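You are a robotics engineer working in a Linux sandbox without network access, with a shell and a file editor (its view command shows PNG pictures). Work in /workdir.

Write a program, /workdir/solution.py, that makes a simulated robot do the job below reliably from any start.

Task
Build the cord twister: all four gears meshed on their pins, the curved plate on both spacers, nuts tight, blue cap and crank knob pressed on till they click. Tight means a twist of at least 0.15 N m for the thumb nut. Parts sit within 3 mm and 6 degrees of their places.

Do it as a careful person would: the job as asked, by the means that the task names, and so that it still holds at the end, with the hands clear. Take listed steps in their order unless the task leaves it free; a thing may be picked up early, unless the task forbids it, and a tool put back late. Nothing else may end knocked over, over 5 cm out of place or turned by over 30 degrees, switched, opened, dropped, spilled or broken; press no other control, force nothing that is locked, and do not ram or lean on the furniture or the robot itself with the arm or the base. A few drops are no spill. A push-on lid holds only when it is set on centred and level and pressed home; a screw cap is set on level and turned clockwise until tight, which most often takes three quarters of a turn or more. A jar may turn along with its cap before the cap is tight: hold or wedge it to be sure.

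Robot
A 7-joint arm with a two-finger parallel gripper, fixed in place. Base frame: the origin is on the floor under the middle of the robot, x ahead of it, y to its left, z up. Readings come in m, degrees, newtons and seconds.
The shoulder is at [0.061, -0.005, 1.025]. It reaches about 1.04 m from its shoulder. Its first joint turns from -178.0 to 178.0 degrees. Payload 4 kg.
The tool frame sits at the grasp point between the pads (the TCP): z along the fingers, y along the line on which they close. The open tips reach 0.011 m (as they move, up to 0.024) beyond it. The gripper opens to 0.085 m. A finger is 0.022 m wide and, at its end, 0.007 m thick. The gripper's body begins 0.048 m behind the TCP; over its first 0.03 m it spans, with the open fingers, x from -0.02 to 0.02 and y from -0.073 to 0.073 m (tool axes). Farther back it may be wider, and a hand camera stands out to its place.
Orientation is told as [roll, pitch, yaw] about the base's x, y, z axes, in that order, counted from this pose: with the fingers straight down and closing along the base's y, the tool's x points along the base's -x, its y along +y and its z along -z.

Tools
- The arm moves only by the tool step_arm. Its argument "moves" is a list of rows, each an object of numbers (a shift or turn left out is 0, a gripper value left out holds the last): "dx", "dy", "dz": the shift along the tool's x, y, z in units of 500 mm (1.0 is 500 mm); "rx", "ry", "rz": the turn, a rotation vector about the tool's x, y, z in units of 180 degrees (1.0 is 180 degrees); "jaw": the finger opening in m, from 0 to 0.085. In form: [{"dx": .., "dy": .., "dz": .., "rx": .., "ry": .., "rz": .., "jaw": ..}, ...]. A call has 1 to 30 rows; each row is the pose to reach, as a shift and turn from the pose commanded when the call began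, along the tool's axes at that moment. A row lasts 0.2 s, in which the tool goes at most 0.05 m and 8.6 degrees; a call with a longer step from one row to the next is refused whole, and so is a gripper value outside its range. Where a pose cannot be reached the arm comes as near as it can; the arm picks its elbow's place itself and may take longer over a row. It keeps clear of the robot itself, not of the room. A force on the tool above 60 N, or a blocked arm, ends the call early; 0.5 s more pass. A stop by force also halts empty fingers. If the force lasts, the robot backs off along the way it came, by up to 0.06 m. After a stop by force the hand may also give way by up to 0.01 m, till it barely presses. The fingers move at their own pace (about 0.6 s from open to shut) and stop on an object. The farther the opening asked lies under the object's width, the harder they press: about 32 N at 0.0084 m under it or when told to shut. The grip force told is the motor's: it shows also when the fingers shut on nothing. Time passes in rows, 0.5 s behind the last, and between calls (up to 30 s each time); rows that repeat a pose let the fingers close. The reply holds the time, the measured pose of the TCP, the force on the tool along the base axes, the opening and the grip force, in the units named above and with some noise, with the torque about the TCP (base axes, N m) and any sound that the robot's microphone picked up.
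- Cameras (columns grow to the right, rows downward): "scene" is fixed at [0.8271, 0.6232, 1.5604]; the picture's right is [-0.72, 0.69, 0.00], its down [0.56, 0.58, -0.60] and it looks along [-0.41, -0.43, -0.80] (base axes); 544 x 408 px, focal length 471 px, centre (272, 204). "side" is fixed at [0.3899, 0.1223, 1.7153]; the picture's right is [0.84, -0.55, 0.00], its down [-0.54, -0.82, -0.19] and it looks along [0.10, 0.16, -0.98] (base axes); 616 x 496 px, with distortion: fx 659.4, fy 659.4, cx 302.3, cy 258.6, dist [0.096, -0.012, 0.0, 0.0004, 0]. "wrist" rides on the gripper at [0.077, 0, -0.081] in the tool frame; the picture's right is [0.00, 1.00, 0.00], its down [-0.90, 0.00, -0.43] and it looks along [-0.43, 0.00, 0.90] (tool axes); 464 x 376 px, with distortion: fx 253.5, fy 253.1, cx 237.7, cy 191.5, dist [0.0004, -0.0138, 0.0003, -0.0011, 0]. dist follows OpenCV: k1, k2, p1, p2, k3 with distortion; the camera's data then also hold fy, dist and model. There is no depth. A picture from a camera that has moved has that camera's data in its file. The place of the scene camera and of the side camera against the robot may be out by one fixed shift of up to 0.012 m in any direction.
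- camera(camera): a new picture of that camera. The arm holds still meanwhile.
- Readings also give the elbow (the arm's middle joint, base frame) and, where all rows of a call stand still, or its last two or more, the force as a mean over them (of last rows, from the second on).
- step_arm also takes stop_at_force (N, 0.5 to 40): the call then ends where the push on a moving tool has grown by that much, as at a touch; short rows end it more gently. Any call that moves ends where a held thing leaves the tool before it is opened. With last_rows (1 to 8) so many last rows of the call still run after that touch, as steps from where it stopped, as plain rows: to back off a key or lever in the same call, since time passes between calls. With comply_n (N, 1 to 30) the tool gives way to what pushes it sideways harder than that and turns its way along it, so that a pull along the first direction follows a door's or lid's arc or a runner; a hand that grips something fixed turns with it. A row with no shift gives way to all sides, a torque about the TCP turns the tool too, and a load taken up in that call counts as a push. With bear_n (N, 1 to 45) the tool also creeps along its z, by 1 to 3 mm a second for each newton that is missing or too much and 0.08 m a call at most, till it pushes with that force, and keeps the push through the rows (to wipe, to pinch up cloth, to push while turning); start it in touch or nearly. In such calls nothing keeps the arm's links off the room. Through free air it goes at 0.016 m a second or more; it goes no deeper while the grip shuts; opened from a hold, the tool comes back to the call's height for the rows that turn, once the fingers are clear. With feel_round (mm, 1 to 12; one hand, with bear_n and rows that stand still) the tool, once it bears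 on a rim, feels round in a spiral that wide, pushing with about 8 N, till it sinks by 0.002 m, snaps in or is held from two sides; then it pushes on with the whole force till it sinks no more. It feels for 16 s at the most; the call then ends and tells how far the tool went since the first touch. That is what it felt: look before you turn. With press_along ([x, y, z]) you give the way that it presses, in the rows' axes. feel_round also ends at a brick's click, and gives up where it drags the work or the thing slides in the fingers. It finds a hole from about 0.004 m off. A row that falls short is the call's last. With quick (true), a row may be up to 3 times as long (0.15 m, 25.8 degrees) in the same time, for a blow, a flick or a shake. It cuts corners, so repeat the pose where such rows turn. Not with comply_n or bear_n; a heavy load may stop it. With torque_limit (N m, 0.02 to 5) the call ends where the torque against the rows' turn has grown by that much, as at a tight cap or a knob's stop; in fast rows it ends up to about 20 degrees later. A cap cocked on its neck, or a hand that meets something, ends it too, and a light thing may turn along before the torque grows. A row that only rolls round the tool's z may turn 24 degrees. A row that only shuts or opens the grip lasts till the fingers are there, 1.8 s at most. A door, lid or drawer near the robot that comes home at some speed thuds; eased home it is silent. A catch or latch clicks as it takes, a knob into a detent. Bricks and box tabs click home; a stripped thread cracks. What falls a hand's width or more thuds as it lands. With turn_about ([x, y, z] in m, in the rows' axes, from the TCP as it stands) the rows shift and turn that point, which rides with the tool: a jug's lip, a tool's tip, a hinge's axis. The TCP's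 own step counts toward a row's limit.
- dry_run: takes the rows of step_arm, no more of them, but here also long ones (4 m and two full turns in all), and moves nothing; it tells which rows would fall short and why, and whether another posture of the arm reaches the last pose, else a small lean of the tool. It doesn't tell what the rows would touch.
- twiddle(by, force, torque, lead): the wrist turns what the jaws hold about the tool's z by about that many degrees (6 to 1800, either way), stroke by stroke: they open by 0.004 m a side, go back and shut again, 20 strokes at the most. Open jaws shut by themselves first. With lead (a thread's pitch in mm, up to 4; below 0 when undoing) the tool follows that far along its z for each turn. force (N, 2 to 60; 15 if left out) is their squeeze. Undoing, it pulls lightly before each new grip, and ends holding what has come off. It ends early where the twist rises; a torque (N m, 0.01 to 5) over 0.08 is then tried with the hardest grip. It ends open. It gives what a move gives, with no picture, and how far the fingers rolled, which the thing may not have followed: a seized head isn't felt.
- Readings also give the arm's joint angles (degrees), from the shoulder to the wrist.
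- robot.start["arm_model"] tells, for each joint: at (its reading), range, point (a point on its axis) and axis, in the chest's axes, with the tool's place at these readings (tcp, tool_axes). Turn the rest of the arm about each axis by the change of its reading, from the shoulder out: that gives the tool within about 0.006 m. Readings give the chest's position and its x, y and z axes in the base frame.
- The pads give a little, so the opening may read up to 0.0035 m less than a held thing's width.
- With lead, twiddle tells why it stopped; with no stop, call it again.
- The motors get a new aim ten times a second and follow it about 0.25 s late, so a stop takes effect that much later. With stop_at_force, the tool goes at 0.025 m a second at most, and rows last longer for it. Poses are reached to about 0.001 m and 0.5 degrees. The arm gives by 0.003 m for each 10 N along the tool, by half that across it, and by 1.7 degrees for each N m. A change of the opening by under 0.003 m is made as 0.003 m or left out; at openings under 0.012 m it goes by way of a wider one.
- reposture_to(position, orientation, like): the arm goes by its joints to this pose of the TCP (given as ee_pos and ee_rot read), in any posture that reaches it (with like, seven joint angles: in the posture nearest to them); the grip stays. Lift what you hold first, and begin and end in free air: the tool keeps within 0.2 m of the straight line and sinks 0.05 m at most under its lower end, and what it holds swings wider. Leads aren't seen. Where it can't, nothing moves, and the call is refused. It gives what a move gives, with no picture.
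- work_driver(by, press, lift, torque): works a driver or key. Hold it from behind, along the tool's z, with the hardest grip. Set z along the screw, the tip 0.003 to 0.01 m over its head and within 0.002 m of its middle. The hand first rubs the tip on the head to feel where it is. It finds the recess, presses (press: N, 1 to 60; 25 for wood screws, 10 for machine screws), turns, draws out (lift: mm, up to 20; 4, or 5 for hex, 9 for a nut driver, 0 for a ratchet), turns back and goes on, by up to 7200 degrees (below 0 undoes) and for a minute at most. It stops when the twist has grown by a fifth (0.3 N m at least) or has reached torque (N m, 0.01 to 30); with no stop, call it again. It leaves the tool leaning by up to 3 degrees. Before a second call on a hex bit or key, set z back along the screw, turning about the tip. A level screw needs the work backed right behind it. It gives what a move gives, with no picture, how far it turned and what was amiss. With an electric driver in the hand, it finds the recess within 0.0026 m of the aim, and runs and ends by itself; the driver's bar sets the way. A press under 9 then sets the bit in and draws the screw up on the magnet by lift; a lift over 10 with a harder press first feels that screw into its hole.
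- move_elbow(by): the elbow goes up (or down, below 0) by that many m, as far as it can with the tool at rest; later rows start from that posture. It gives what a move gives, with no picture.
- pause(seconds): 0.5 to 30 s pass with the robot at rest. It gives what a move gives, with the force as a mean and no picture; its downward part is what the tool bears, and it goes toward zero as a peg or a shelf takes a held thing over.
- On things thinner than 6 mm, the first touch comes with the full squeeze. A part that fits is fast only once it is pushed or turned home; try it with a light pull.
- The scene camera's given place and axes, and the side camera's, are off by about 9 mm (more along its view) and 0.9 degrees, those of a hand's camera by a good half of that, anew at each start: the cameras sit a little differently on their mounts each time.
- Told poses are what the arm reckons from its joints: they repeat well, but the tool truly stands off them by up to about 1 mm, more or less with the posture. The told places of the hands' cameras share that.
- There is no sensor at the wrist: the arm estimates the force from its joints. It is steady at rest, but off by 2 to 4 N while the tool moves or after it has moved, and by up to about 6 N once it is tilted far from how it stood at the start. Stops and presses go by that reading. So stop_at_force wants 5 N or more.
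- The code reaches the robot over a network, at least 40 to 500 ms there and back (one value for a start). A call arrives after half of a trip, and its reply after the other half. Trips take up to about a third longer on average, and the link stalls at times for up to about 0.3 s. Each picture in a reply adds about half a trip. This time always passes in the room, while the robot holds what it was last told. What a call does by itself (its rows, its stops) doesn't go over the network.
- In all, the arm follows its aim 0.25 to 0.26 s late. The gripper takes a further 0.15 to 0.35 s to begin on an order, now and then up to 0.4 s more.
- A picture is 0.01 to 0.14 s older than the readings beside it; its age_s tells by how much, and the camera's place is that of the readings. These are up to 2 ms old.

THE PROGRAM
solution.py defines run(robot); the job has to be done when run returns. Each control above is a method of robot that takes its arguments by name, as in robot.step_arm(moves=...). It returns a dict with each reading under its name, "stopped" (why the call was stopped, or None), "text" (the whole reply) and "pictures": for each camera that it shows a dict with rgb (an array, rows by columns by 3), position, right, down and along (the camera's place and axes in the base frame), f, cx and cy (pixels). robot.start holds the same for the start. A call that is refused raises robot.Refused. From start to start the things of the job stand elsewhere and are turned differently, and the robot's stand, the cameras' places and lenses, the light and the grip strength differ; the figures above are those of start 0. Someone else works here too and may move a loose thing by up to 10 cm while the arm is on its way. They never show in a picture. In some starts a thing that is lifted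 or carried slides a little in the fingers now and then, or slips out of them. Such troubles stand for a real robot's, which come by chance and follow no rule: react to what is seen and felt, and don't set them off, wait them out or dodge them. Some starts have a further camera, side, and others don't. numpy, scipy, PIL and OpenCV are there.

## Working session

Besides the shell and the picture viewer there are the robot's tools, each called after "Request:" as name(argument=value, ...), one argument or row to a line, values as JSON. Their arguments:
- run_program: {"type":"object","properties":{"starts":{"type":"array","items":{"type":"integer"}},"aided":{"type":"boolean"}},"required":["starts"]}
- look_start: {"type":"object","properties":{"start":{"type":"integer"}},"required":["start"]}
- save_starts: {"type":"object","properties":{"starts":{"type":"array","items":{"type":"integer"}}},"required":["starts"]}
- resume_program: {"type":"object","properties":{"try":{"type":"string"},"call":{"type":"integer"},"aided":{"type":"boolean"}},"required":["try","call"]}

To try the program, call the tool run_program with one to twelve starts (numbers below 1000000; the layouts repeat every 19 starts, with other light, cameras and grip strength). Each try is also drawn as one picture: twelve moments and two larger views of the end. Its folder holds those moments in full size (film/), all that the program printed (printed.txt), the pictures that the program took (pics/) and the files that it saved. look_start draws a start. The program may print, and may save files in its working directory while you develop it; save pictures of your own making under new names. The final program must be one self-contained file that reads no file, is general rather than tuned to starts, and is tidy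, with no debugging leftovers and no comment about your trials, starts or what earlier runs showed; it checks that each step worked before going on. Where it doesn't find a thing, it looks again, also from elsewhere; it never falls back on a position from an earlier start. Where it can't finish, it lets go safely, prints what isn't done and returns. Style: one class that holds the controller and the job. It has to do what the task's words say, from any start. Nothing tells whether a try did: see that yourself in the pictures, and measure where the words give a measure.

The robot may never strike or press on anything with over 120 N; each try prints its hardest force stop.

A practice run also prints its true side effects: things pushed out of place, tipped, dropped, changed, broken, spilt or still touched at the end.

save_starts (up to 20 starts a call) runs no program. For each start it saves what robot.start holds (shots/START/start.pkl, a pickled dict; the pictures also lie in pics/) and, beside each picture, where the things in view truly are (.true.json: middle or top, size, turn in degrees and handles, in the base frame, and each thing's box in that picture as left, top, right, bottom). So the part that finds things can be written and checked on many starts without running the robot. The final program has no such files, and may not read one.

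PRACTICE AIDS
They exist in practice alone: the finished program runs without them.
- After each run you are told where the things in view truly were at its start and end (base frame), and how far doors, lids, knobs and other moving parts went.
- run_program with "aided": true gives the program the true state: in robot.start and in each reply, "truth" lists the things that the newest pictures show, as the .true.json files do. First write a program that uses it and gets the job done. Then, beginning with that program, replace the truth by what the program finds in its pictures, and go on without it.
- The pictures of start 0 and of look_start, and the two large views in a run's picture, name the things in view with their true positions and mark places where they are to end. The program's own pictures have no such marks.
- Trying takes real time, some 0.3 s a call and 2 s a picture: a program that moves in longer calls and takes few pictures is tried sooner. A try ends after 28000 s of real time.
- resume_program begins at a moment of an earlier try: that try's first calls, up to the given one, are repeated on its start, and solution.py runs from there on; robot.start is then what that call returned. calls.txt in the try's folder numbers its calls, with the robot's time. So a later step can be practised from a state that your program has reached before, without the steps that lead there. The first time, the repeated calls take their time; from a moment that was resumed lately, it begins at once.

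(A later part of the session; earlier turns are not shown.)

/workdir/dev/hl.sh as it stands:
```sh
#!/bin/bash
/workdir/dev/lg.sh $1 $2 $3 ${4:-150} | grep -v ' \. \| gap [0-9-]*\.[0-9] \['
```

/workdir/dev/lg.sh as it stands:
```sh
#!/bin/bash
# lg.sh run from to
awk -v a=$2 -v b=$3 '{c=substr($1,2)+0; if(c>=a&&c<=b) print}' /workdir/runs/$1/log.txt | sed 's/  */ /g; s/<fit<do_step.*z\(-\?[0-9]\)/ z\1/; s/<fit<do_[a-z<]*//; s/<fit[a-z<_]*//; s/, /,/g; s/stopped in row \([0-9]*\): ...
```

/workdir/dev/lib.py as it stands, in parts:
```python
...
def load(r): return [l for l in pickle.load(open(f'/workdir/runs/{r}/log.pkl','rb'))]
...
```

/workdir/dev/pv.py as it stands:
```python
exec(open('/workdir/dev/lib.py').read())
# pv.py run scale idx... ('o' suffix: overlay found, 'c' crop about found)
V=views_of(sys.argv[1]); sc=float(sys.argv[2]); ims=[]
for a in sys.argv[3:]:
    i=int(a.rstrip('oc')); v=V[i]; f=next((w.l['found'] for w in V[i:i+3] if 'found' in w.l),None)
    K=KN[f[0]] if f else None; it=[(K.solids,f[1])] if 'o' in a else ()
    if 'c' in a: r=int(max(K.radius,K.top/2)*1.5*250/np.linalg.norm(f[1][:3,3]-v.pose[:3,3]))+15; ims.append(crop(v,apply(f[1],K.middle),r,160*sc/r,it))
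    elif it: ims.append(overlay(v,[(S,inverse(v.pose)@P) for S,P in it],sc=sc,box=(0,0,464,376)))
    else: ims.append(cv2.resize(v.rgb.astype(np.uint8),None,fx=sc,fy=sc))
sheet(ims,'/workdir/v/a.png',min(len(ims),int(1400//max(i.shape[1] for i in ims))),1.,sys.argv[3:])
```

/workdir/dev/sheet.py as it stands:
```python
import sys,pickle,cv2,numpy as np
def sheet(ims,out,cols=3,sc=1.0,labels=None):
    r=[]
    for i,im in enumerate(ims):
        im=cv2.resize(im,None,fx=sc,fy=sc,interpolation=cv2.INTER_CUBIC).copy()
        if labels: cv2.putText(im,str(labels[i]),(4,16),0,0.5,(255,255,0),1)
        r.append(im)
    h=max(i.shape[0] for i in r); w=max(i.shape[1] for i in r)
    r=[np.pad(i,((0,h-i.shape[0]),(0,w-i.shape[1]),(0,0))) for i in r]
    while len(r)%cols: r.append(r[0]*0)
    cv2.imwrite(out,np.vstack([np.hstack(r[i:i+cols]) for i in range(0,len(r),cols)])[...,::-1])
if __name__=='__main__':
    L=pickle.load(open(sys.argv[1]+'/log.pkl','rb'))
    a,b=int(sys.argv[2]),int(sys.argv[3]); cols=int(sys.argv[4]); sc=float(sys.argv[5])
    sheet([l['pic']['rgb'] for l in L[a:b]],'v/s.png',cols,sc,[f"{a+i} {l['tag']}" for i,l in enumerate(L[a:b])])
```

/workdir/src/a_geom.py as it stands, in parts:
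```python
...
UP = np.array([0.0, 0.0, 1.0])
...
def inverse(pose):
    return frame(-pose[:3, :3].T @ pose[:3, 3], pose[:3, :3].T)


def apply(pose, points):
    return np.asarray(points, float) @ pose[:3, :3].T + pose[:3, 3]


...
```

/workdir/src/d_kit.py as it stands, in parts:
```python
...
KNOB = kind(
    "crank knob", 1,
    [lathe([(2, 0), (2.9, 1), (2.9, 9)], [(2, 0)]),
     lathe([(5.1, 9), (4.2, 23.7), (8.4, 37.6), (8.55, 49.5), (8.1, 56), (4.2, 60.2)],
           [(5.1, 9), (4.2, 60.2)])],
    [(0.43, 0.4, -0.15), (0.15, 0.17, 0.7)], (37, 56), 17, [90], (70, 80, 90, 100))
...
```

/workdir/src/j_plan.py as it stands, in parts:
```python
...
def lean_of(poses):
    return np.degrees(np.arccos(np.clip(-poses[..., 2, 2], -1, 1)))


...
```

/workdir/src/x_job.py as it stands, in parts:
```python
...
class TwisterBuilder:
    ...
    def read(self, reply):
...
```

View /workdir/v/b.png

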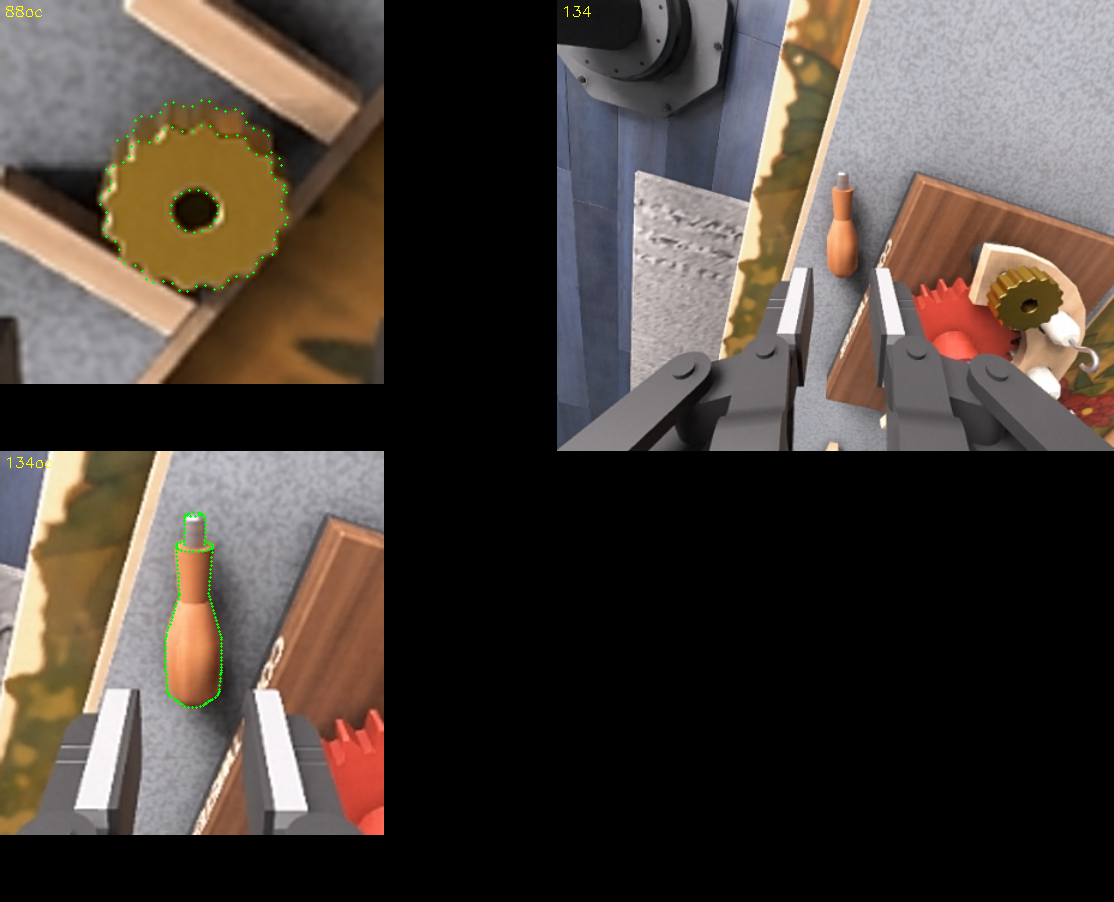

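View /workdir/v/a.png

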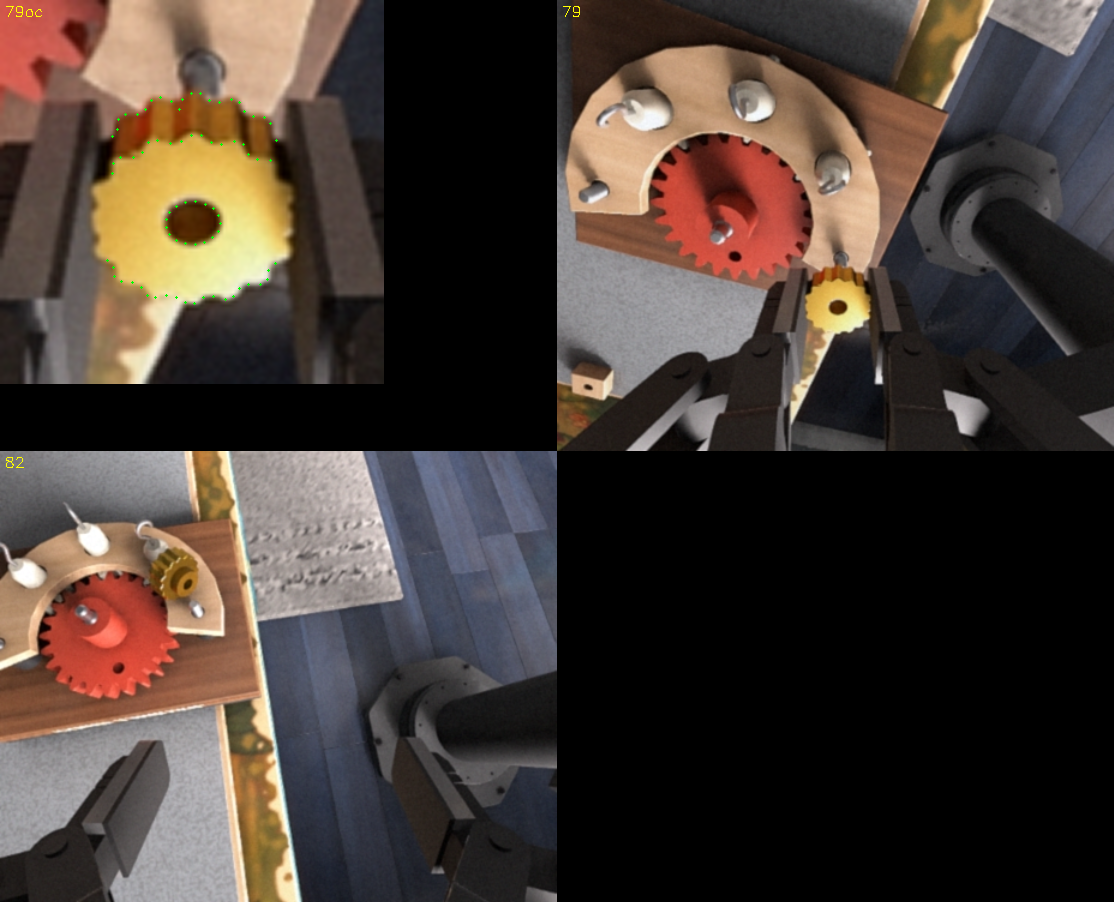

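```bash
cd /workdir && export OMP_NUM_THREADS=1 && grep -h "STOCK" runs/012_start123/log.txt runs/012_start116/log.txt | cut -c1-330; dev/hl.sh 012_start123 435 470 | grep -v REFIT; python3 dev/pv.py 012_start125 1.3 119oc 119c 120oc 121oc 121c 118oc && cp v/a.png v/b.png; cat src/e_search.py
```

```text
c38 t47 STOCK acer:72/93@426,571 late:68/92@630,240 acer:63/96@252,444  cap:67/87@260,398  nut:66/83@430,274  nut:67/81@624,56 gear:64/74@538,449 gear:63/73@679,108 gear:50/86@309,605 gear:57/72@532,156 knob:55/68@412,256 knob:32/56@614,640 gear:33/42@853,253  nut:35/35@535,133 knob:23/46@495,694  nut:28/38@255,424 acer:28/34@69
c219 t302 STOCK acer:69/90@477,607  cap:69/89@260,398 acer:61/96@252,444 late:65/90@629,240  nut:64/82@624,56  nut:64/80@430,274 knob:50/68@411,256 knob:31/54@624,631  nut:25/47@346,524 acer:28/40@703,249 acer:39/27@436,125
c482 t684 STOCK knob:57/70@411,256 knob:31/52@624,638 knob:35/35@456,302
c38 t62 STOCK acer:78/94@341,628 acer:76/94@383,658  nut:69/92@755,189 gear:68/89@272,564  cap:70/78@422,537 gear:64/79@676,362  nut:62/81@651,151 gear:66/75@604,451 knob:49/79@547,522 gear:60/67@332,418 late:36/84@665,275 acer:41/45@521,474 gear:52/23@369,563 knob:22/47@664,668  nut:19/46@541,527
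c219 t379 STOCK acer:75/93@383,658  nut:68/91@755,189  cap:72/74@422,537  nut:59/80@651,151 acer:47/91@325,710 knob:50/76@548,522 late:33/83@665,275 acer:41/42@522,474 knob:27/53@664,670
c438 t638 LOCATE p117 crank knob 0.79 merit 1.19 err [0.9 0.2 0.2] tilt 90/90
c446 t647 LOCATE p120 crank knob 0.56 merit 0.86 err [213.6 346.3 -0.3] tilt 90/90
c446 t647 PLAN 2.58 29/6 > -60/-132 gap 11.00 seat
c453 t660 PICK p122 0.52 moved [ 1.1 -0.4 -0. ] err [214.3 346.3 -0.3] tilt 90/90 w 31.3 miss [ 1.3 1. -0.3] [0.1 0.4 0. ]
c453 t660 #### RECOVER 1

# ---------------------------------------------------------------- finding a part's pose

def tints(rgb, white):
    """Redness, yellowness and lightness of colours, as logarithms against the grey felt."""
    r, g, b = np.moveaxis(np.log((rgb + 8) / (white + 8)), -1, 0)
    return np.stack([r - g, g - b, (r + g + b) / 3], -1).astype(np.float32)


def likeness(rgb, white, part_kind):
    """How like a part's colour these colours are, allowing for a picture that is too bright."""
    (redness, yellowness, lightness), spread = part_kind.colour
    logs = np.array([redness, 0, -yellowness]) + lightness - (redness - yellowness) / 3
    expected = tints(np.minimum((white + 8) * np.exp(logs) - 8, 255), white)
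    return 1 / (1 + 0.25 * (((tints(rgb, white) - expected) / spread) ** 2).sum(-1) ** 1.5)


def clue_maps(view, part_kind, middle, reach):
    """Round a pixel: how strong the edges are in eight directions, then the colour's likeness."""
    size = 2 * reach + 1
    patch = cv2.getRectSubPix(view.rgb, (size, size), tuple(map(float, middle)))
    patch = cv2.GaussianBlur(patch, (0, 0), 0.7)
    level = cv2.GaussianBlur(patch.mean(2), (0, 0), 3) + 40
    gx, gy = (cv2.Sobel(patch, -1, *d) / (4 * level[..., None]) for d in ((1, 0), (0, 1)))
    xx, xy, yy = (gx * gx).sum(2), (gx * gy).sum(2), (gy * gy).sum(2)
    maps = []
    for a in np.arange(8) * np.pi / 8:
        c, s = np.cos(a), np.sin(a)
        across = c * c * xx + 2 * c * s * xy + s * s * yy
        maps.append(across / (across + 4 * (xx + yy - across) + 0.15 ** 2))
    maps.append(likeness(patch, view.white, part_kind))
    spots = np.stack(np.meshgrid(*[np.arange(size) - reach] * 2), -1) + middle
    return np.where(in_sight(view, spots), np.array(maps), 0.15).astype(np.float32)


def attitudes(part_kind):
    """Rotations that sample the ways in which a part may rest."""
    step = 10 if part_kind is KNOB else 20
    phases = {10: (0, 9, 18, 27), 24: (0, 5, 10)}.get(part_kind.teeth, [0])
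    found = []
    for tilt in part_kind.tilts:
        count = max(1, int(round(360 * np.sin(np.radians(tilt)) / step)))
        count = max(count, 8) if 0 < tilt < 180 else count
        found += [turn(tilt * direction(a)) @ turn([0, 0, phase])
                  for a in np.arange(count) * 360 / count for phase in phases]
    return found


def resting(part_kind, spot, rotation):
    """The pose of a part that is turned so, with its middle over a spot on level ground."""
    lowest = (part_kind.skin @ rotation[2]).min()
    return frame(spot - rotation @ part_kind.middle * [1, 1, 0] - lowest * UP, rotation)


def search_poses(views, part_kind, poses, spread):
    """Each pose, shifted by up to spread to where it best explains the pictures, after its
    score; the best come first."""
    steps = [np.linspace(-s, s, 2 * int(round(s / (1.2 * MM))) + 1) for s in spread]
    middle = np.mean([apply(pose, part_kind.middle) for pose in poses], 0)
    places = middle + np.stack(np.meshgrid(*steps), -1).reshape(-1, 3)
    size = np.linalg.norm(part_kind.skin - part_kind.middle, axis=1).max()
    looks = []
    for view in views:
        centre = np.round(project(view, middle))
        shifts = np.round(project(view, places) - centre).astype(int)
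        slack = np.abs(shifts).max()
        extent = int(1.5 * size * view.focal[0] / apply(inverse(view.pose), middle)[2]) + 3
        maps = clue_maps(view, part_kind, centre, extent + slack)
        windows = np.lib.stride_tricks.sliding_window_view(maps, (2 * slack + 1,) * 2, (1, 2))
        looks.append((view, centre, shifts + slack, extent, windows))
    results = []
    for pose in poses:
        total = 0
        for view, centre, shifts, extent, windows in looks:
            local = inverse(view.pose) @ pose
            uv, normal = trace(view, local, visible_edges(part_kind.rough, inverse(local)[:3, 3]))
            bins = np.round(np.arctan2(normal[:, 1], normal[:, 0]) * 8 / np.pi).astype(int) % 8
            core = pixels(view, apply(local, part_kind.core))
            for layer, spots, weight in ((bins, uv, 1.0), (8, core, 0.5)):
                x, y = np.clip(np.round(spots - centre).astype(int) + extent, 0, 2 * extent).T
                total = total + weight * windows[layer, y, x].mean(0)[shifts[:, 1], shifts[:, 0]]
        best = total.argmax()
        results.append((total[best] / len(views), shifted(pose, places[best] - middle)))
    return sorted(results, key=lambda result: -result[0])


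FREE = (3, 3, 3, 8, 8, 10)
LEVEL = (3, 3, 1, 0.01, 0.01, 10)


def refine_pose(views, part_kind, pose, sigma, reaches=(3.5, 2.5, 2, 1.5, 1.5), solids=None,
                pivot=None):
    """Fits a part's pose to the edges.  Returns it with a score between 0 and about 1.
    sigma tells how far it may shift and turn in the pivot's frame."""
    pivot = frame(apply(pose, part_kind.middle)) if pivot is None else pivot
    solids = solids or part_kind.solids

    def pose_at(values):
        return nudged(pivot, values) @ inverse(pivot) @ pose

    def layout(values):
        return [(view, solids, inverse(view.pose) @ pose_at(values)) for view in views]

    values, shares = fit_edges(layout, np.zeros(6), sigma, reaches)
    if np.isnan(shares).all():
        return pose, 0.0
    colour = []
    for view, _, local in layout(values):
        uv = pixels(view, apply(local, part_kind.core))
        uv = uv[in_sight(view, uv)]
        if len(uv):
            colour.append(likeness(sample(view.rgb, uv[None]), view.white, part_kind).mean())
    return pose_at(values), np.nanmean(shares) + 0.3 * (np.mean(colour or [0]) - 0.5)


def fit_part(views, part_kind, pose, sigma):
    """As refine_pose, but it also tries the turns that bring small details into place."""
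    if part_kind is NUT:
        pose, _ = refine_pose(views, NUT, pose, sigma, (3.5, 2.5, 2), NUT.rough)
        return max((refine_pose(views, NUT, pose @ spin(a), sigma, (2, 1.5, 1.5))
                    for a in (0, 7.5, 15)), key=lambda fit: fit[1])
    pose, score = refine_pose(views, part_kind, pose, sigma)
    if part_kind is RED_GEAR:
        pose = max((pose @ spin(a) for a in range(0, 360, 15)),
                   key=lambda turned: crank_hole_shade(views, turned))
    return pose, score


def crank_hole_shade(views, gear):
    """How much darker than its rim the place is where this pose has the red gear's crank hole."""
    shades = []
    for view in views:
        rings = [circle(r * MM, CRANK_HOLE[2] * MM, CRANK_HOLE[:2] * MM)[:, :3] for r in (1.5, 5.5)]
        inner, outer = (project(view, apply(gear, ring)) for ring in rings)
        if in_sight(view, outer).all():
            hole, rim = (sample(view.rgb, uv[None])[0, :, 0] + 10 for uv in (inner, outer))
            shades.append(np.log(np.percentile(rim, 30) / hole.mean()))
    return np.mean(shades or [0])
```

View /workdir/v/b.png

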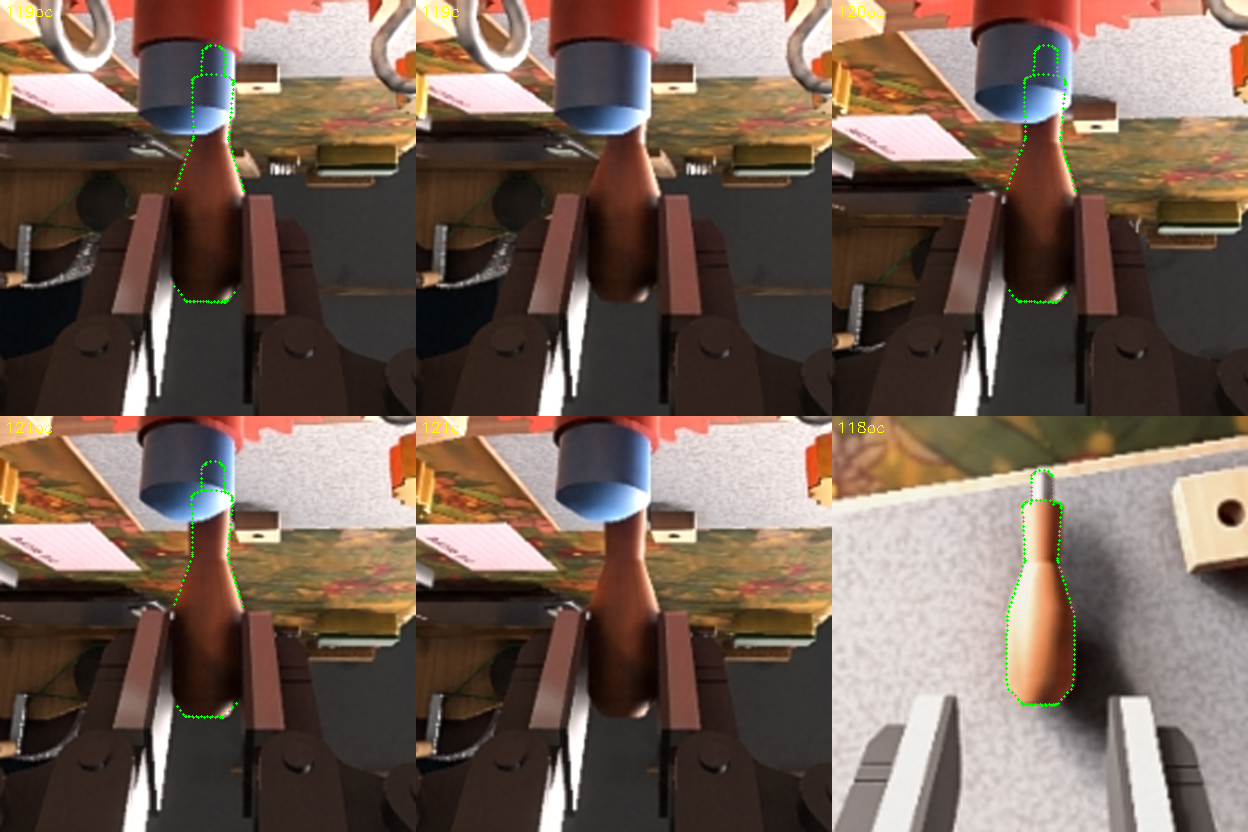

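```bash
cd /workdir && export OMP_NUM_THREADS=1 && cat dev/lib.py | head -70; cat src/f_hand.py; grep -n "heights" dev/wrap.py | head -3
```

```text
import sys,glob,pickle,json,time
sys.path.insert(0,'/workdir/dev')
from sheet import sheet
for _f in sorted(glob.glob('/workdir/src/[a-w]_*.py')): exec(compile(open(_f).read(),_f,'exec'))
np.set_printoptions(precision=2,suppress=True,linewidth=170)
def overlay(view,items,sc=4,pad=12,box=None):
    P=[]
    for solids,local in items:
        e=visible_edges(solids,inverse(local)[:3,3]); uv,n=trace(view,local,e); P.append(uv[in_sight(view,uv,apply(local,e[:,:3])[:,2])])
    uv=np.vstack(P)
    if box is None:
        if not len(uv): return np.zeros((10,10,3),np.uint8)
        lo=np.maximum(uv.min(0)-pad,0).astype(int); hi=(uv.max(0)+pad).astype(int)
    else: lo,hi=np.array(box[:2]),np.array(box[2:])
    im=view.rgb[lo[1]:hi[1],lo[0]:hi[0]].clip(0,255).astype(np.uint8)
    if sc>20: sc=sc/max(im.shape[:2])
    im=cv2.resize(im,None,fx=sc,fy=sc,interpolation=cv2.INTER_CUBIC)
    for q in ((uv-lo+0.5)*sc-0.5): cv2.circle(im,tuple(np.round(q).astype(int).tolist()),1,(0,255,0),-1)
    return im
def shapefit(build,g0,gs,layout,v0,vs,reaches=(4,3,2,2,1.5,1.5,1.5,1.2,1.2,1.2)):
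    """joint fit of shape numbers g (nearest-edge derivative) and layout values"""
    from scipy.spatial import cKDTree
    g=np.array(g0,float); v=np.array(v0,float); x0=np.r_[g,v]; sig=np.r_[gs,vs]; n=len(g)
    for reach in reaches:
        S=build(g); SS=[build(g+0.05*r) for r in np.eye(n)]; E=layout(v); M=[layout(v+0.02*r) for r in np.eye(len(v))]
        H=np.diag(1/sig**2); b=(x0-np.r_[g,v])/sig**2; sh=[]
        for k,(view,_,local) in enumerate(E):
            eye=inverse(local)[:3,3]; e=visible_edges(S,eye); uv,nm=trace(view,local,e); ok=in_sight(view,uv); e,uv,nm=e[ok],uv[ok],nm[ok]
            if len(e)<5: continue
            off,con=seek_edges(view,uv,nm,reach); J=np.zeros((len(e),len(sig)))
            for j in range(n):
                e2=visible_edges(SS[j],eye); d,i=cKDTree(e2[:,:3]).query(e[:,:3]); dd=e2[i,:3]-e[:,:3]; tt=unit(e[:,3:]+e2[i,3:]); dd-=tt*(dd*tt).sum(1)[:,None]
                dd[np.linalg.norm(dd,axis=1)>0.12*MM]=0
                J[:,j]=((pixels(view,apply(local,e[:,:3]+dd))-uv)*nm).sum(1)/0.05
            for j,o in enumerate(M):
                if not np.array_equal(o[k][2],local): J[:,n+j]=((pixels(view,apply(o[k][2],e[:,:3]))-uv)*nm).sum(1)/0.02
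            tr=con**2/(con**2+0.13**2); w=tr/(1+(off/(0.4*reach))**2)
            H+=J.T@(J*w[:,None]); b+=J.T@(w*off); sh.append(np.mean(tr*np.exp(-.5*(off/.7)**2)))
        d=1.2*np.linalg.solve(H,b); g+=d[:n]; v+=d[n:]
    return g,v,np.array(sh)
def load(r): return [l for l in pickle.load(open(f'/workdir/runs/{r}/log.pkl','rb'))]
def rough_free():
    m=np.ones((376,464),np.uint8)
    cv2.fillPoly(m,[np.array([(0,376),(0,290),(40,285),(90,225),(150,225),(150,290),(105,376)]),np.array([(464,376),(464,290),(415,285),(360,225),(305,225),(305,290),(350,376)])],0)
    return m>0
def calibrated(r):
    L=load(r); x=np.load(f'/workdir/dev/x_{r}.npy'); V=[]
    for l in L[:-1]:
        v=make_view(l['pic']); v.cover=rough_free()*9.; v.told=shifted(v.told,-x[12:]); v.pose=nudged(v.told,x[:6]); v.tag=l['tag']; V.append(v)
    T=L[-1]['truth']; pl=[t for t in T if 'plate' in t['name']][0]; U=turn([0,0,pl['yaw']+90]); c=np.array(pl['centre'])-U@[0.2,0.03,0]; c[2]=0.75
    return V,T,frame(c,U)
RUNS=['005_start1','005_start5','005_start13','005_start15','005_start17','005_start18']
def kind_of(name):
    for k in KINDS:
        if k.name==name or (k is PLATE and 'plate' in name): return k
def felt_white(v,F):
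    g=np.stack(np.meshgrid(np.arange(-.23,.23,.005),np.arange(-.09,.09,.005),[.009]),-1).reshape(-1,3)
    uv=project(v,apply(F,g)); uv=uv[in_sight(v,uv)]
    if len(uv)<50: return None
    c=sample(v.rgb,uv[None])[0]; lg=np.log(c+8); k=np.abs(lg[:,0]-lg[:,2])<0.3
    return np.median(c[k],0) if k.sum()>30 else None
SURVEYS=sorted([p.split('/')[-1] for p in glob.glob('/workdir/runs/00[89]_start*')],key=lambda r:int(r.split('start')[1])%19)
def survey(n,mount=MOUNT):
    L=load(SURVEYS[n]); V=[make_view(l['pic']) for l in L[:-1]]
    off=np.median([(v.told@inverse(MOUNT))[:3,3]-l['tcp'][:3,3] for v,l in zip(V,L)],0)
    T={}
    for v,l in zip(V,L):
        v.hand=shifted(v.told@inverse(MOUNT),-off); v.pose=v.hand@mount; v.tag=l['tag']; v.opening=l['w']
        v.cover=np.where(finger_mask(v,mount,v.opening,3),0,9).astype(np.float32); v.white=np.float32([170,170,172])
        for t in l['truth']:


# ---------------------------------------------------------------- the hand and the arm

MOUNT = frame([0.077, 0, -0.0813], turn([0, -25.5, 0]) @ turn([0, 0, 90]))
WIDEST = 85 * MM
RELEASE_GAP = 7 * MM
UPPER_ARM, FOREARM, WRIST = 0.4208, 0.3143, 0.3095


def tip_reach(opening):
    """How far the fingertips stand beyond the tool's origin."""
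    return np.sqrt((57.5 * MM) ** 2 - (opening / 2 - 5.7 * MM) ** 2) - 33.4 * MM


def finger_blocks(opening):
    """One finger as convex blocks: half widths along x and (y, z) corners, in millimetres."""
    y, z = opening / 2 / MM, tip_reach(opening) / MM
    shut = 1 - opening / WIDEST
    heel, knuckle = (y + 25.7, z - 51), (62 - 7 * shut ** 2, -87.5 + 24 * shut)

    def link(*joints):
        return [joint + 6.5 * direction(a)[:2] for joint in joints for a in range(0, 360, 45)]

    return [(8.5, [(y, z), (y + 7.5, z), (y + 7.5, z - 2.5), (y, z - 2.5)]),
            (11, [(y, z - 2.5), (y + 7.5, z - 2.5), (y + 7.5, z - 38), (y, z - 38)]),
            (7.5, [(y + 7, z - 3), (y + 11, z - 8), (y + 14.5, z - 38), (y + 7, z - 38)]),
            (19.5, link((y + 7.8, z - 44.5), (13.2, -77.7))),
            (13, link((y + 7.8, z - 46), heel, knuckle))]


def block_corners(half, outline, side):
    return np.array([(x, side * y, z) for x in (-half, half) for y, z in outline]) * MM


def finger_mask(view, mount, opening, margin):
    """The pixels that the fingers cover."""
    mask = np.zeros(view.rgb.shape[:2], np.uint8)
    for block in finger_blocks(opening):
        for side in (-1, 1):
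            points = apply(inverse(mount), block_corners(*block, side))
            uv = points[:, :2] / np.maximum(points[:, 2:], 0.01) * view.focal + view.centre
            cv2.fillConvexPoly(mask, cv2.convexHull(np.round(uv).astype(np.int32)), 1)
    return cv2.dilate(mask, disc(margin)) > 0


def attitude(pose, shoulder):
    """The tool's lean as a rotation vector, and its yaw, counted so that it never wraps."""
    lean = swing(-UP, pose[:3, 2])
    easy = heading(pose[:3, 3] - shoulder) + 180
    return np.r_[turn_vector(lean)[:2], easy + wrap(heading(-lean.T @ pose[:3, 0]) - easy)]


def route(start, end, shoulder, stride=45 * MM):
    """Poses one row apart from start to end; the wrist turns the way that its joint allows."""
    first, last = attitude(start, shoulder), attitude(end, shoulder)
    shift = end[:3, 3] - start[:3, 3]
    count = int(max(np.linalg.norm(shift) / stride, np.linalg.norm(last - first) / 8)) + 1
    while True:
        poses = [start]
        for t in np.arange(1, count + 1) / count:
            x, y, yaw = first + t * (last - first)
            poses.append(frame(start[:3, 3] + t * shift, turn([x, y, 0]) @ tool_axes(yaw)))
        if all(np.linalg.norm(turn_vector(inverse(a) @ b)) < 8.4 for a, b in zip(poses, poses[1:])):
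            return poses[1:]
        count += 1


def row(step):
    """A shift and turn of the tool in the units of step_arm."""
    values = np.r_[step[:3, 3] / 0.5, turn_vector(step) / 180]
    return dict(zip(("dx", "dy", "dz", "rx", "ry", "rz"), map(float, values)))


def about(axis, angles):
    """Rotation matrices about y or z by an array of angles in radians."""
    return Rotation.from_rotvec(np.ravel(angles)[:, None] * np.eye(3)[axis]).as_matrix()


def three_joints(matrices):
    """The angles (z, y, z) that make up each rotation."""
    m = matrices
    return (np.arctan2(m[:, 1, 2], m[:, 0, 2]), np.arccos(np.clip(m[:, 2, 2], -1, 1)),
            np.arctan2(m[:, 2, 1], -m[:, 2, 0]))


def postures(poses, shoulder):
    """For each tool pose, how strained the arm's easiest posture is, and its joint angles."""
    reach = poses[:, :3, 3] - WRIST * poses[:, :3, 2] - shoulder
    length = np.linalg.norm(reach, axis=1)
    bend = np.arccos(np.clip((length ** 2 - UPPER_ARM ** 2 - FOREARM ** 2)
                             / (2 * UPPER_ARM * FOREARM), -1, 1))
    line = about(2, np.arctan2(reach[:, 1], reach[:, 0])) @ about(1, np.arccos(reach[:, 2] / length))
    raised = about(1, -np.arctan2(FOREARM * np.sin(bend), UPPER_ARM + FOREARM * np.cos(bend)))
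    strains, joints = [], []
    for swivel in (0, -20, 20, -40, 40):
        upper = line @ turn([0, 0, swivel]) @ raised
        q1, q2, q3 = three_joints(upper)
        hand = (upper @ about(1, bend)).transpose(0, 2, 1) @ poses[:, :3, :3] @ turn([0, 0, 180])
        q5, q6, q7 = three_joints(hand)
        for flip, sign in ((0, 1), (np.pi, -1)):
            q = wrap(np.degrees(np.c_[q1, q2, -q3, bend, flip - q5, sign * q6, flip - q7]))
            beyond = np.c_[np.abs(q[:, 3] - 81) - 46, np.abs(q[:, 4]) - 125, np.abs(q[:, 5]) - 97,
                           (np.abs(q[:, 6]) - 115) / 2.5, (20 - np.abs(q[:, 5])) / 2.5] / 14
            strains.append((np.maximum(beyond, 0) ** 3).sum(1) + (swivel / 100) ** 2 + 0.03 * flip)
            joints.append(q)
    best, each = np.argmin(strains, 0), np.arange(len(poses))
    return np.array(strains)[best, each], np.array(joints)[best, each]


SIGHT_LINE = turn([0, -12, 0]) @ UP


def viewpoint(target, distance, yaw, lean, shoulder):
    """A tool pose from which the camera sees the target clear of the fingers; the tool is
    tipped outward as far as the arm needs to get there."""
    sideways = unit(np.cross(target - shoulder, UP))
    poses = []
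    for tip in range(0, 50, 4):
        axes = turn(tip * sideways) @ tool_axes(yaw, lean)
        poses.append(frame(target - axes @ (distance * SIGHT_LINE + MOUNT[:3, 3]), axes))
    strain, _ = postures(np.array(poses), shoulder)
    return poses[np.argmin(np.maximum(strain, 0.3))]
63:        st={k:getattr(s,k) for k in('mount','offsets','white','table','board','base','heights','phase')}
```

```bash
cd /workdir && export OMP_NUM_THREADS=1 && sed -n 70,120p dev/lib.py; cat > dev/k1.py <<'EOF'
exec(open('/workdir/dev/lib.py').read())
for r,i in (('012_start122',123),('012_start114',102)):
    L=load(r); l=L[i]; k=l['found'][1]; T=l['tcp']
    print(r,'knob ends in tool frame', apply(inverse(T)@k,[0*UP,KNOB.top*UP])*1000, 'lean',lean_of(T))
EOF
python3 dev/k1.py; cat src/g_board.py; grep -n "def calibrate" -A42 src/h_relief.py
```

```text
        for t in l['truth']:
            if 'centre' in t and not any(k[0]==t['name'] and np.linalg.norm(np.array(k[1])-t['centre'])<.004 for k in T): T[(t['name'],tuple(t['centre']))]=t
    return V,list(T.values()),L[1]['board']
SH=np.array([.06,0,1.025])
def mapped(n):
    c=np.load(f'/workdir/dev/cal_{n}.npz'); V,T,B=survey(n,c['mount']); m=np.load(f'/workdir/dev/map_{n}.npz')
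    return Record(V=V,S=[v for v in V if v.tag=='survey'],T=[t for t in T if kind_of(t['name'])],base=c['base'],mount=c['mount'],H=m['H'],cnt=m['cnt'],table=m['table'],board=m['board'],all=T)
KN={k.name:k for k in KINDS}
def views_of(run):
    L=load(run); V=[]
    for l in L:
        v=make_view(l['pic']); v.hand=l['hand']; m=l['mount'] if l['mount'] is not MOUNT and not np.allclose(l['mount'],MOUNT) else L[-1]['mount']; v.pose=v.hand@m; v.white=L[-1]['white'] if l['step']=='survey' else l['white']; v.opening=l['w']; v.l=l
        v.cover=np.float32(np.where(finger_mask(v,m,v.opening,2),0,9)); V.append(v)
    return V
def state_of(run,k):
    st=pickle.load(open(f'/workdir/runs/{run}/state_{k}.pkl','rb'))
    for key in('loose','fitted'): st[key]=[Record(**{**p,'kind':KN[p['kind']]}) for p in st[key]]
    return Record(**st)
def crop(v,point,r=45,sc=4,items=()):
    c=project(v,np.array(point)); box=np.round([c[0]-r,c[1]-r,c[0]+r,c[1]+r]).astype(int); box[:2]=np.maximum(box[:2],0)
    if items: return overlay(v,[(S,inverse(v.pose)@P) for S,P in items],sc=sc,box=box)
    return cv2.resize(v.rgb[box[1]:box[3],box[0]:box[2]].clip(0,255).astype(np.uint8),None,fx=sc,fy=sc,interpolation=cv2.INTER_CUBIC)
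012_start122 knob ends in tool frame [[-12.42 -28.07  67.21]
 [  3.91  29.87  67.04]] lean 10.024526893938189
012_start114 knob ends in tool frame [[ -8.07 -28.51  65.51]
 [  7.72  29.58  65.63]] lean 0.1414213203376504


# ---------------------------------------------------------------- finding the board

def box_mean(image, size, cell):
    return cv2.blur(image, tuple(2 * int(round(s / cell / 2)) + 1 for s in size))


def spot_board(view, shoulder):
    """Where a picture shows a grey board with a brown base on it: its pose and a score."""
    cell = 8 * MM
    span = np.arange(-1.15, 1.15, cell)
    grid = np.stack(np.meshgrid(span, span, [0.0]), -1)[:, :, 0]
    within_reach = np.abs(np.linalg.norm(grid, axis=2) - 0.6) < 0.3
    ring = BOARD_SIZE + 50 * MM
    share = BOARD_SIZE.prod() / ring.prod()
    soft = cv2.GaussianBlur(view.rgb, (0, 0), 1.0)
    redness, yellowness, lightness = np.moveaxis(tints(soft, 140.0), -1, 0)
    grey = (np.abs(redness + 0.02) < 0.13) & (np.abs(yellowness + 0.03) < 0.16) & (lightness > -0.8)
    brown = (redness > 0.08) & (yellowness > -0.03) & (yellowness < redness + 0.1)
    clues = np.dstack([grey, brown]).astype(np.float32)
    best = (None, 0.0)
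    for drop in np.arange(0.12, 0.43, 0.05):
        middle = shoulder - drop * UP
        plan = sample(clues, project(view, middle + grid), cv2.BORDER_CONSTANT)
        for yaw in range(0, 180, 4):
            spots = grid @ turn([0, 0, yaw]).T
            grey, brown = np.moveaxis(sample(plan, (spots[..., :2] - span[0]) / cell), -1, 0)
            on = box_mean(grey, BOARD_SIZE, cell)
            round_it = (box_mean(grey, ring, cell) - share * on) / (1 - share)
            score = (on - round_it + 0.3 * box_mean(brown - grey, (0.1, 0.1), cell)) * within_reach
            at = np.unravel_index(score.argmax(), score.shape)
            if score[at] > best[1]:
                outward = yaw + 180 * (spots[at] @ direction(yaw + 90) < 0)
                best = frame(middle + spots[at] - BOARD_HEIGHT * UP, turn([0, 0, outward])), score[at]
    return best
119:def calibrate(alike, turned, base):
120-    """Fits the camera's place on the hand and the base's pose together.
121-
122-    The views alike were taken with one attitude of the hand, the turned ones with others.
123-    Returns the camera's place, the base's pose and the share of edges found in the worst view.
124-    """
125-    def fit(views, solids, pose, values, reaches):
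126-        def layout(x):
127-            mount, placed = nudged(MOUNT, x[:6]), nudged(pose, x[6:])
128-            return [(view, solids, inverse(view.hand @ mount) @ placed) for view in views]
129-
130-        sigma = [5, 5, 5, 0.7, 0.7, 0.7, 10, 10, 10, 0.01, 0.01, 3]
131-        return fit_edges(layout, values, sigma, reaches, np.zeros(12))
132-
133-    first, _ = fit(alike, BASE_SLAB, base, np.zeros(12), (10, 8, 6, 4, 3, 2))
134-    carry = base[:3, :3].T @ (alike[0].hand @ MOUNT)[:3, :3]
135-    offsets = [np.array([x, y, 0]) for x in range(-12, 13, 4) for y in range(-12, 13, 4)]
136-    trials = []
137-    for offset in sorted(offsets, key=np.linalg.norm):
138-        start = first + np.r_[offset, 0, 0, 0, carry @ offset, 0, 0, 0]
139-        trials.append(fit(alike + turned, BASE_SLAB, base, start, (8, 6, 4, 3, 2)))
140-        if np.nanmin(trials[-1][1]) > 0.5:
141-            break
142-    values, _ = max(trials, key=lambda trial: np.nanmean(trial[1]))
143-    base, values[6:] = nudged(base, values[6:]), 0
144-    fits = []
145-    for pose in (base, base @ spin(180)):
146-        x, shares = fit(alike + turned, BASE_SOLIDS, pose, values, (3, 2, 2, 1.5, 1.5))
147-        fits.append((nudged(MOUNT, x[:6]), nudged(pose, x[6:]), np.nanmin(shares)))
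148-    return max(fits, key=lambda found: found[2])
149-
150-
151-def find_board(views, heights, table):
152-    """The pose of the board's underside."""
153-    pose, _ = find_rectangle(heights > BOARD_HEIGHT / 2, BOARD_SIZE, np.arange(-12, 12.1, 1))
154-    pose = table @ pose
155-    values, _ = fit_edges(
156-        lambda x: [(view, BOARD_SLAB, inverse(view.pose) @ nudged(pose, x)) for view in views],
157-        np.zeros(6), [3, 3, 0.01, 0.001, 0.001, 1], (8, 7, 6, 5, 4, 3, 2, 2))
158-    return nudged(pose, values)
159-
160-
161-def within(pose, size, points, margin=0.0):
```

```bash
cd /workdir && export OMP_NUM_THREADS=1 && cat dev/w1.py dev/w3.py; python3 dev/pv.py 012_start122 1.3 178oc 179oc 215oc && cp v/a.png v/b.png; python3 dev/pv.py 012_start123 1.3 120oc 117oc 117; python3 -c "
import cv2,numpy as np
a=cv2.imread('v/a.png');b=cv2.imread('v/b.png');w=max(a.shape[1],b.shape[1]);f=lambda i:np.pad(i,((0,0),(0,w-i.shape[1]),(0,0)))
cv2.imwrite('v/a.png',np.vstack([f(b),f(a)]))"; cat src/c_vision.py | sed -n 40,120p
```

```text
# builds a test set of LOCATE events
exec(open('/workdir/dev/lib.py').read())
import re
for run in sys.argv[1:]:
    V=views_of(run); st=state_of(run,0); out=[]
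    for line in open(f'runs/{run}/log.txt'):
        m=re.search(r'LOCATE p(\d+)',line)
        if not m: continue
        i=int(m[1]); W=V[i-1:i+2]; K=KN[W[2].l['found'][0]]; f=W[2].l['found'][1]
        L=[stereo_map(a,b,st.table) for a,b in zip(W,W[1:])]; H=median_map(L)[0]
        T=[t for t in W[1].l['truth'] or [] if 'centre' in t and kind_of(t['name']) is K]
        c=apply(f,K.middle); t=min(T,key=lambda t:np.linalg.norm(c-t['centre'])) if T else None
        # aim of the views: on the sight line of the middle view
        o,dv=W[1].pose[:3,3],W[1].hand[:3,:3]@SIGHT_LINE; aim=o+dv*(c[2]-o[2])/dv[2]
        base=W[1].l["base"]; W=[Record(**{**vars(w),"l":None,"rgb":w.rgb.astype(np.uint8),"cover":w.cover.astype(np.uint8)}) for w in W]
        out.append(dict(run=run,i=i,W=W,K=K.name,found=f,H=H.astype(np.float16),t=t,aim=aim,table=st.table,board=st.board,base=base))
    pickle.dump(out,open(f'dev/loc_{run}.pkl','wb')); print(run,len(out))
exec(open('/workdir/dev/w2.py').read().split("if __name__")[0])
S={}; t0=time.time(); n=0; slack=float(sys.argv[1])*MM
for pat in sys.argv[2:]:
  for e in events(pat):
    site=Record(table=e.table,ground=ground_of(e.table,e.board,e.base),heights=e.H); n+=1
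    p=identify(e.W,e.K,apply(inverse(e.table),e.aim),e.found[:3,:3],site,slack); er,dt=error(e,p.pose); e0,d0=error(e,e.found)
    near=e.t is not None and np.linalg.norm((e.aim-e.t['centre'])[:2])<.03
    S.setdefault((e.K.name[-6:],'ok' if er<3 and dt<8 else 'MISSED' if near else 'false'),[]).append('%02d'%(p.score*100)+('' if er<3 and dt<8 or not near else '(%s p%d e%.0f t%.0f aim%.0f)'%(e.run[9:],e.i,er,dt,1000*np.linalg.norm((e.aim-e.t['centre'])[:2]))))
for k in sorted(S): print(k,' '.join(S[k]))
print('%.1f s each'%((time.time()-t0)/n))
        i = np.clip(np.round(uv).astype(int), 0, size - 1)
        seen &= view.cover[i[..., 1], i[..., 0]] > depth
    return seen


def disc(radius):
    return cv2.getStructuringElement(cv2.MORPH_ELLIPSE, (2 * int(radius) + 1,) * 2)


def covered(view, parts):
    """A copy of the view in which these parts hide what lies behind them."""
    depth = np.full(view.cover.shape, 9, np.float32)
    for part in parts:
        local = apply(inverse(view.pose) @ part.pose, part.kind.skin)
        uv = np.round(pixels(view, local)).astype(int)
        inner = ((uv >= 0) & (uv < depth.shape[::-1])).all(1)
        np.minimum.at(depth, (uv[inner, 1], uv[inner, 0]), local[inner, 2] + 3 * MM)
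    return Record(**{**vars(view), "cover": np.minimum(view.cover, cv2.erode(depth, disc(3)))})


def trace(view, local, edges):
    """Pixels and unit normals of edge points; local is the shape's pose seen from the camera."""
    points = apply(local, edges[:, :3])
    uv = pixels(view, points)
    along = pixels(view, points + 0.1 * MM * edges[:, 3:] @ local[:3, :3].T) - uv
    return uv, unit(along) @ [[0, 1], [-1, 0]]


def seek_edges(view, uv, normal, reach):
    """Offset along each normal of the best edge within reach, and that edge's contrast."""
    offsets = np.arange(-np.ceil(reach) - 1.5, np.ceil(reach) + 1.6, 0.5)
    spots = uv[:, None] + offsets[:, None] * normal[:, None]
    side = (normal @ [[0, 0.7], [-0.7, 0]])[:, None]
    colour = (sample(view.rgb, spots + side) + sample(view.rgb, spots - side)) / 2
    change = np.linalg.norm(colour[:, 4:] - colour[:, :-4], axis=2)
    offsets, mid = offsets[3:-3], change[:, 1:-1]
    contrast = mid / (colour.mean((1, 2))[:, None] + 40)
    peak = (mid >= change[:, :-2]) & (mid >= change[:, 2:])
    merit = peak * np.sqrt(contrast) * np.exp(-0.5 * (offsets / (0.7 * reach)) ** 2)
    rows, best = np.arange(len(uv)), merit.argmax(1)
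    left, top, right = (change[rows, best + k] for k in range(3))
    fine = np.clip(0.25 * (right - left) / np.maximum(2 * top - left - right, 1e-6), -0.25, 0.25)
    return offsets[best] + fine, contrast[rows, best] * peak[rows, best]


def fit_edges(layout, values, sigma, reaches=(5, 3.5, 2.5, 2, 1.5, 1.5), prior=None):
    """Adjusts the values until the shapes' edges lie on the pictures' edges.

    layout(values) lists (view, solids, pose of the solids seen from the camera).  sigma holds
    the values near the prior.  Returns the values and, for each entry, the share of edge
    points that found an edge.
    """
    values, sigma = np.array(values, float), np.asarray(sigma, float)
    prior = values.copy() if prior is None else np.asarray(prior, float)
    for reach in reaches:
        entries = layout(values)
        moved = [layout(values + 0.02 * row) for row in np.eye(len(values))]
        normal_matrix, gradient = np.diag(1 / sigma ** 2), (prior - values) / sigma ** 2
        shares = []
        for k, (view, solids, local) in enumerate(entries):
            edges = visible_edges(solids, inverse(local)[:3, 3])
            uv, normal = trace(view, local, edges)
            seen = in_sight(view, uv, apply(local, edges[:, :3])[:, 2])
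            if seen.sum() < 8:
                shares.append(np.nan)
                continue
            edges, uv, normal = edges[seen], uv[seen], normal[seen]
            offset, contrast = seek_edges(view, uv, normal, reach)
            slope = np.zeros((len(uv), len(values)))
            for j, other in enumerate(moved):
                if not np.array_equal(other[k][2], local):
                    step = pixels(view, apply(other[k][2], edges[:, :3])) - uv
                    slope[:, j] = (step * normal).sum(1) / 0.02
            trust = contrast ** 2 / (contrast ** 2 + 0.13 ** 2)
            weight = trust / (1 + (offset / (0.4 * reach)) ** 2)
            normal_matrix += slope.T @ (slope * weight[:, None])
            gradient += slope.T @ (weight * offset)
            shares.append(np.mean(trust * np.exp(-0.5 * (offset / 0.7) ** 2)))
        values += 1.3 * np.linalg.solve(normal_matrix, gradient)
    return values, np.array(shares)
```

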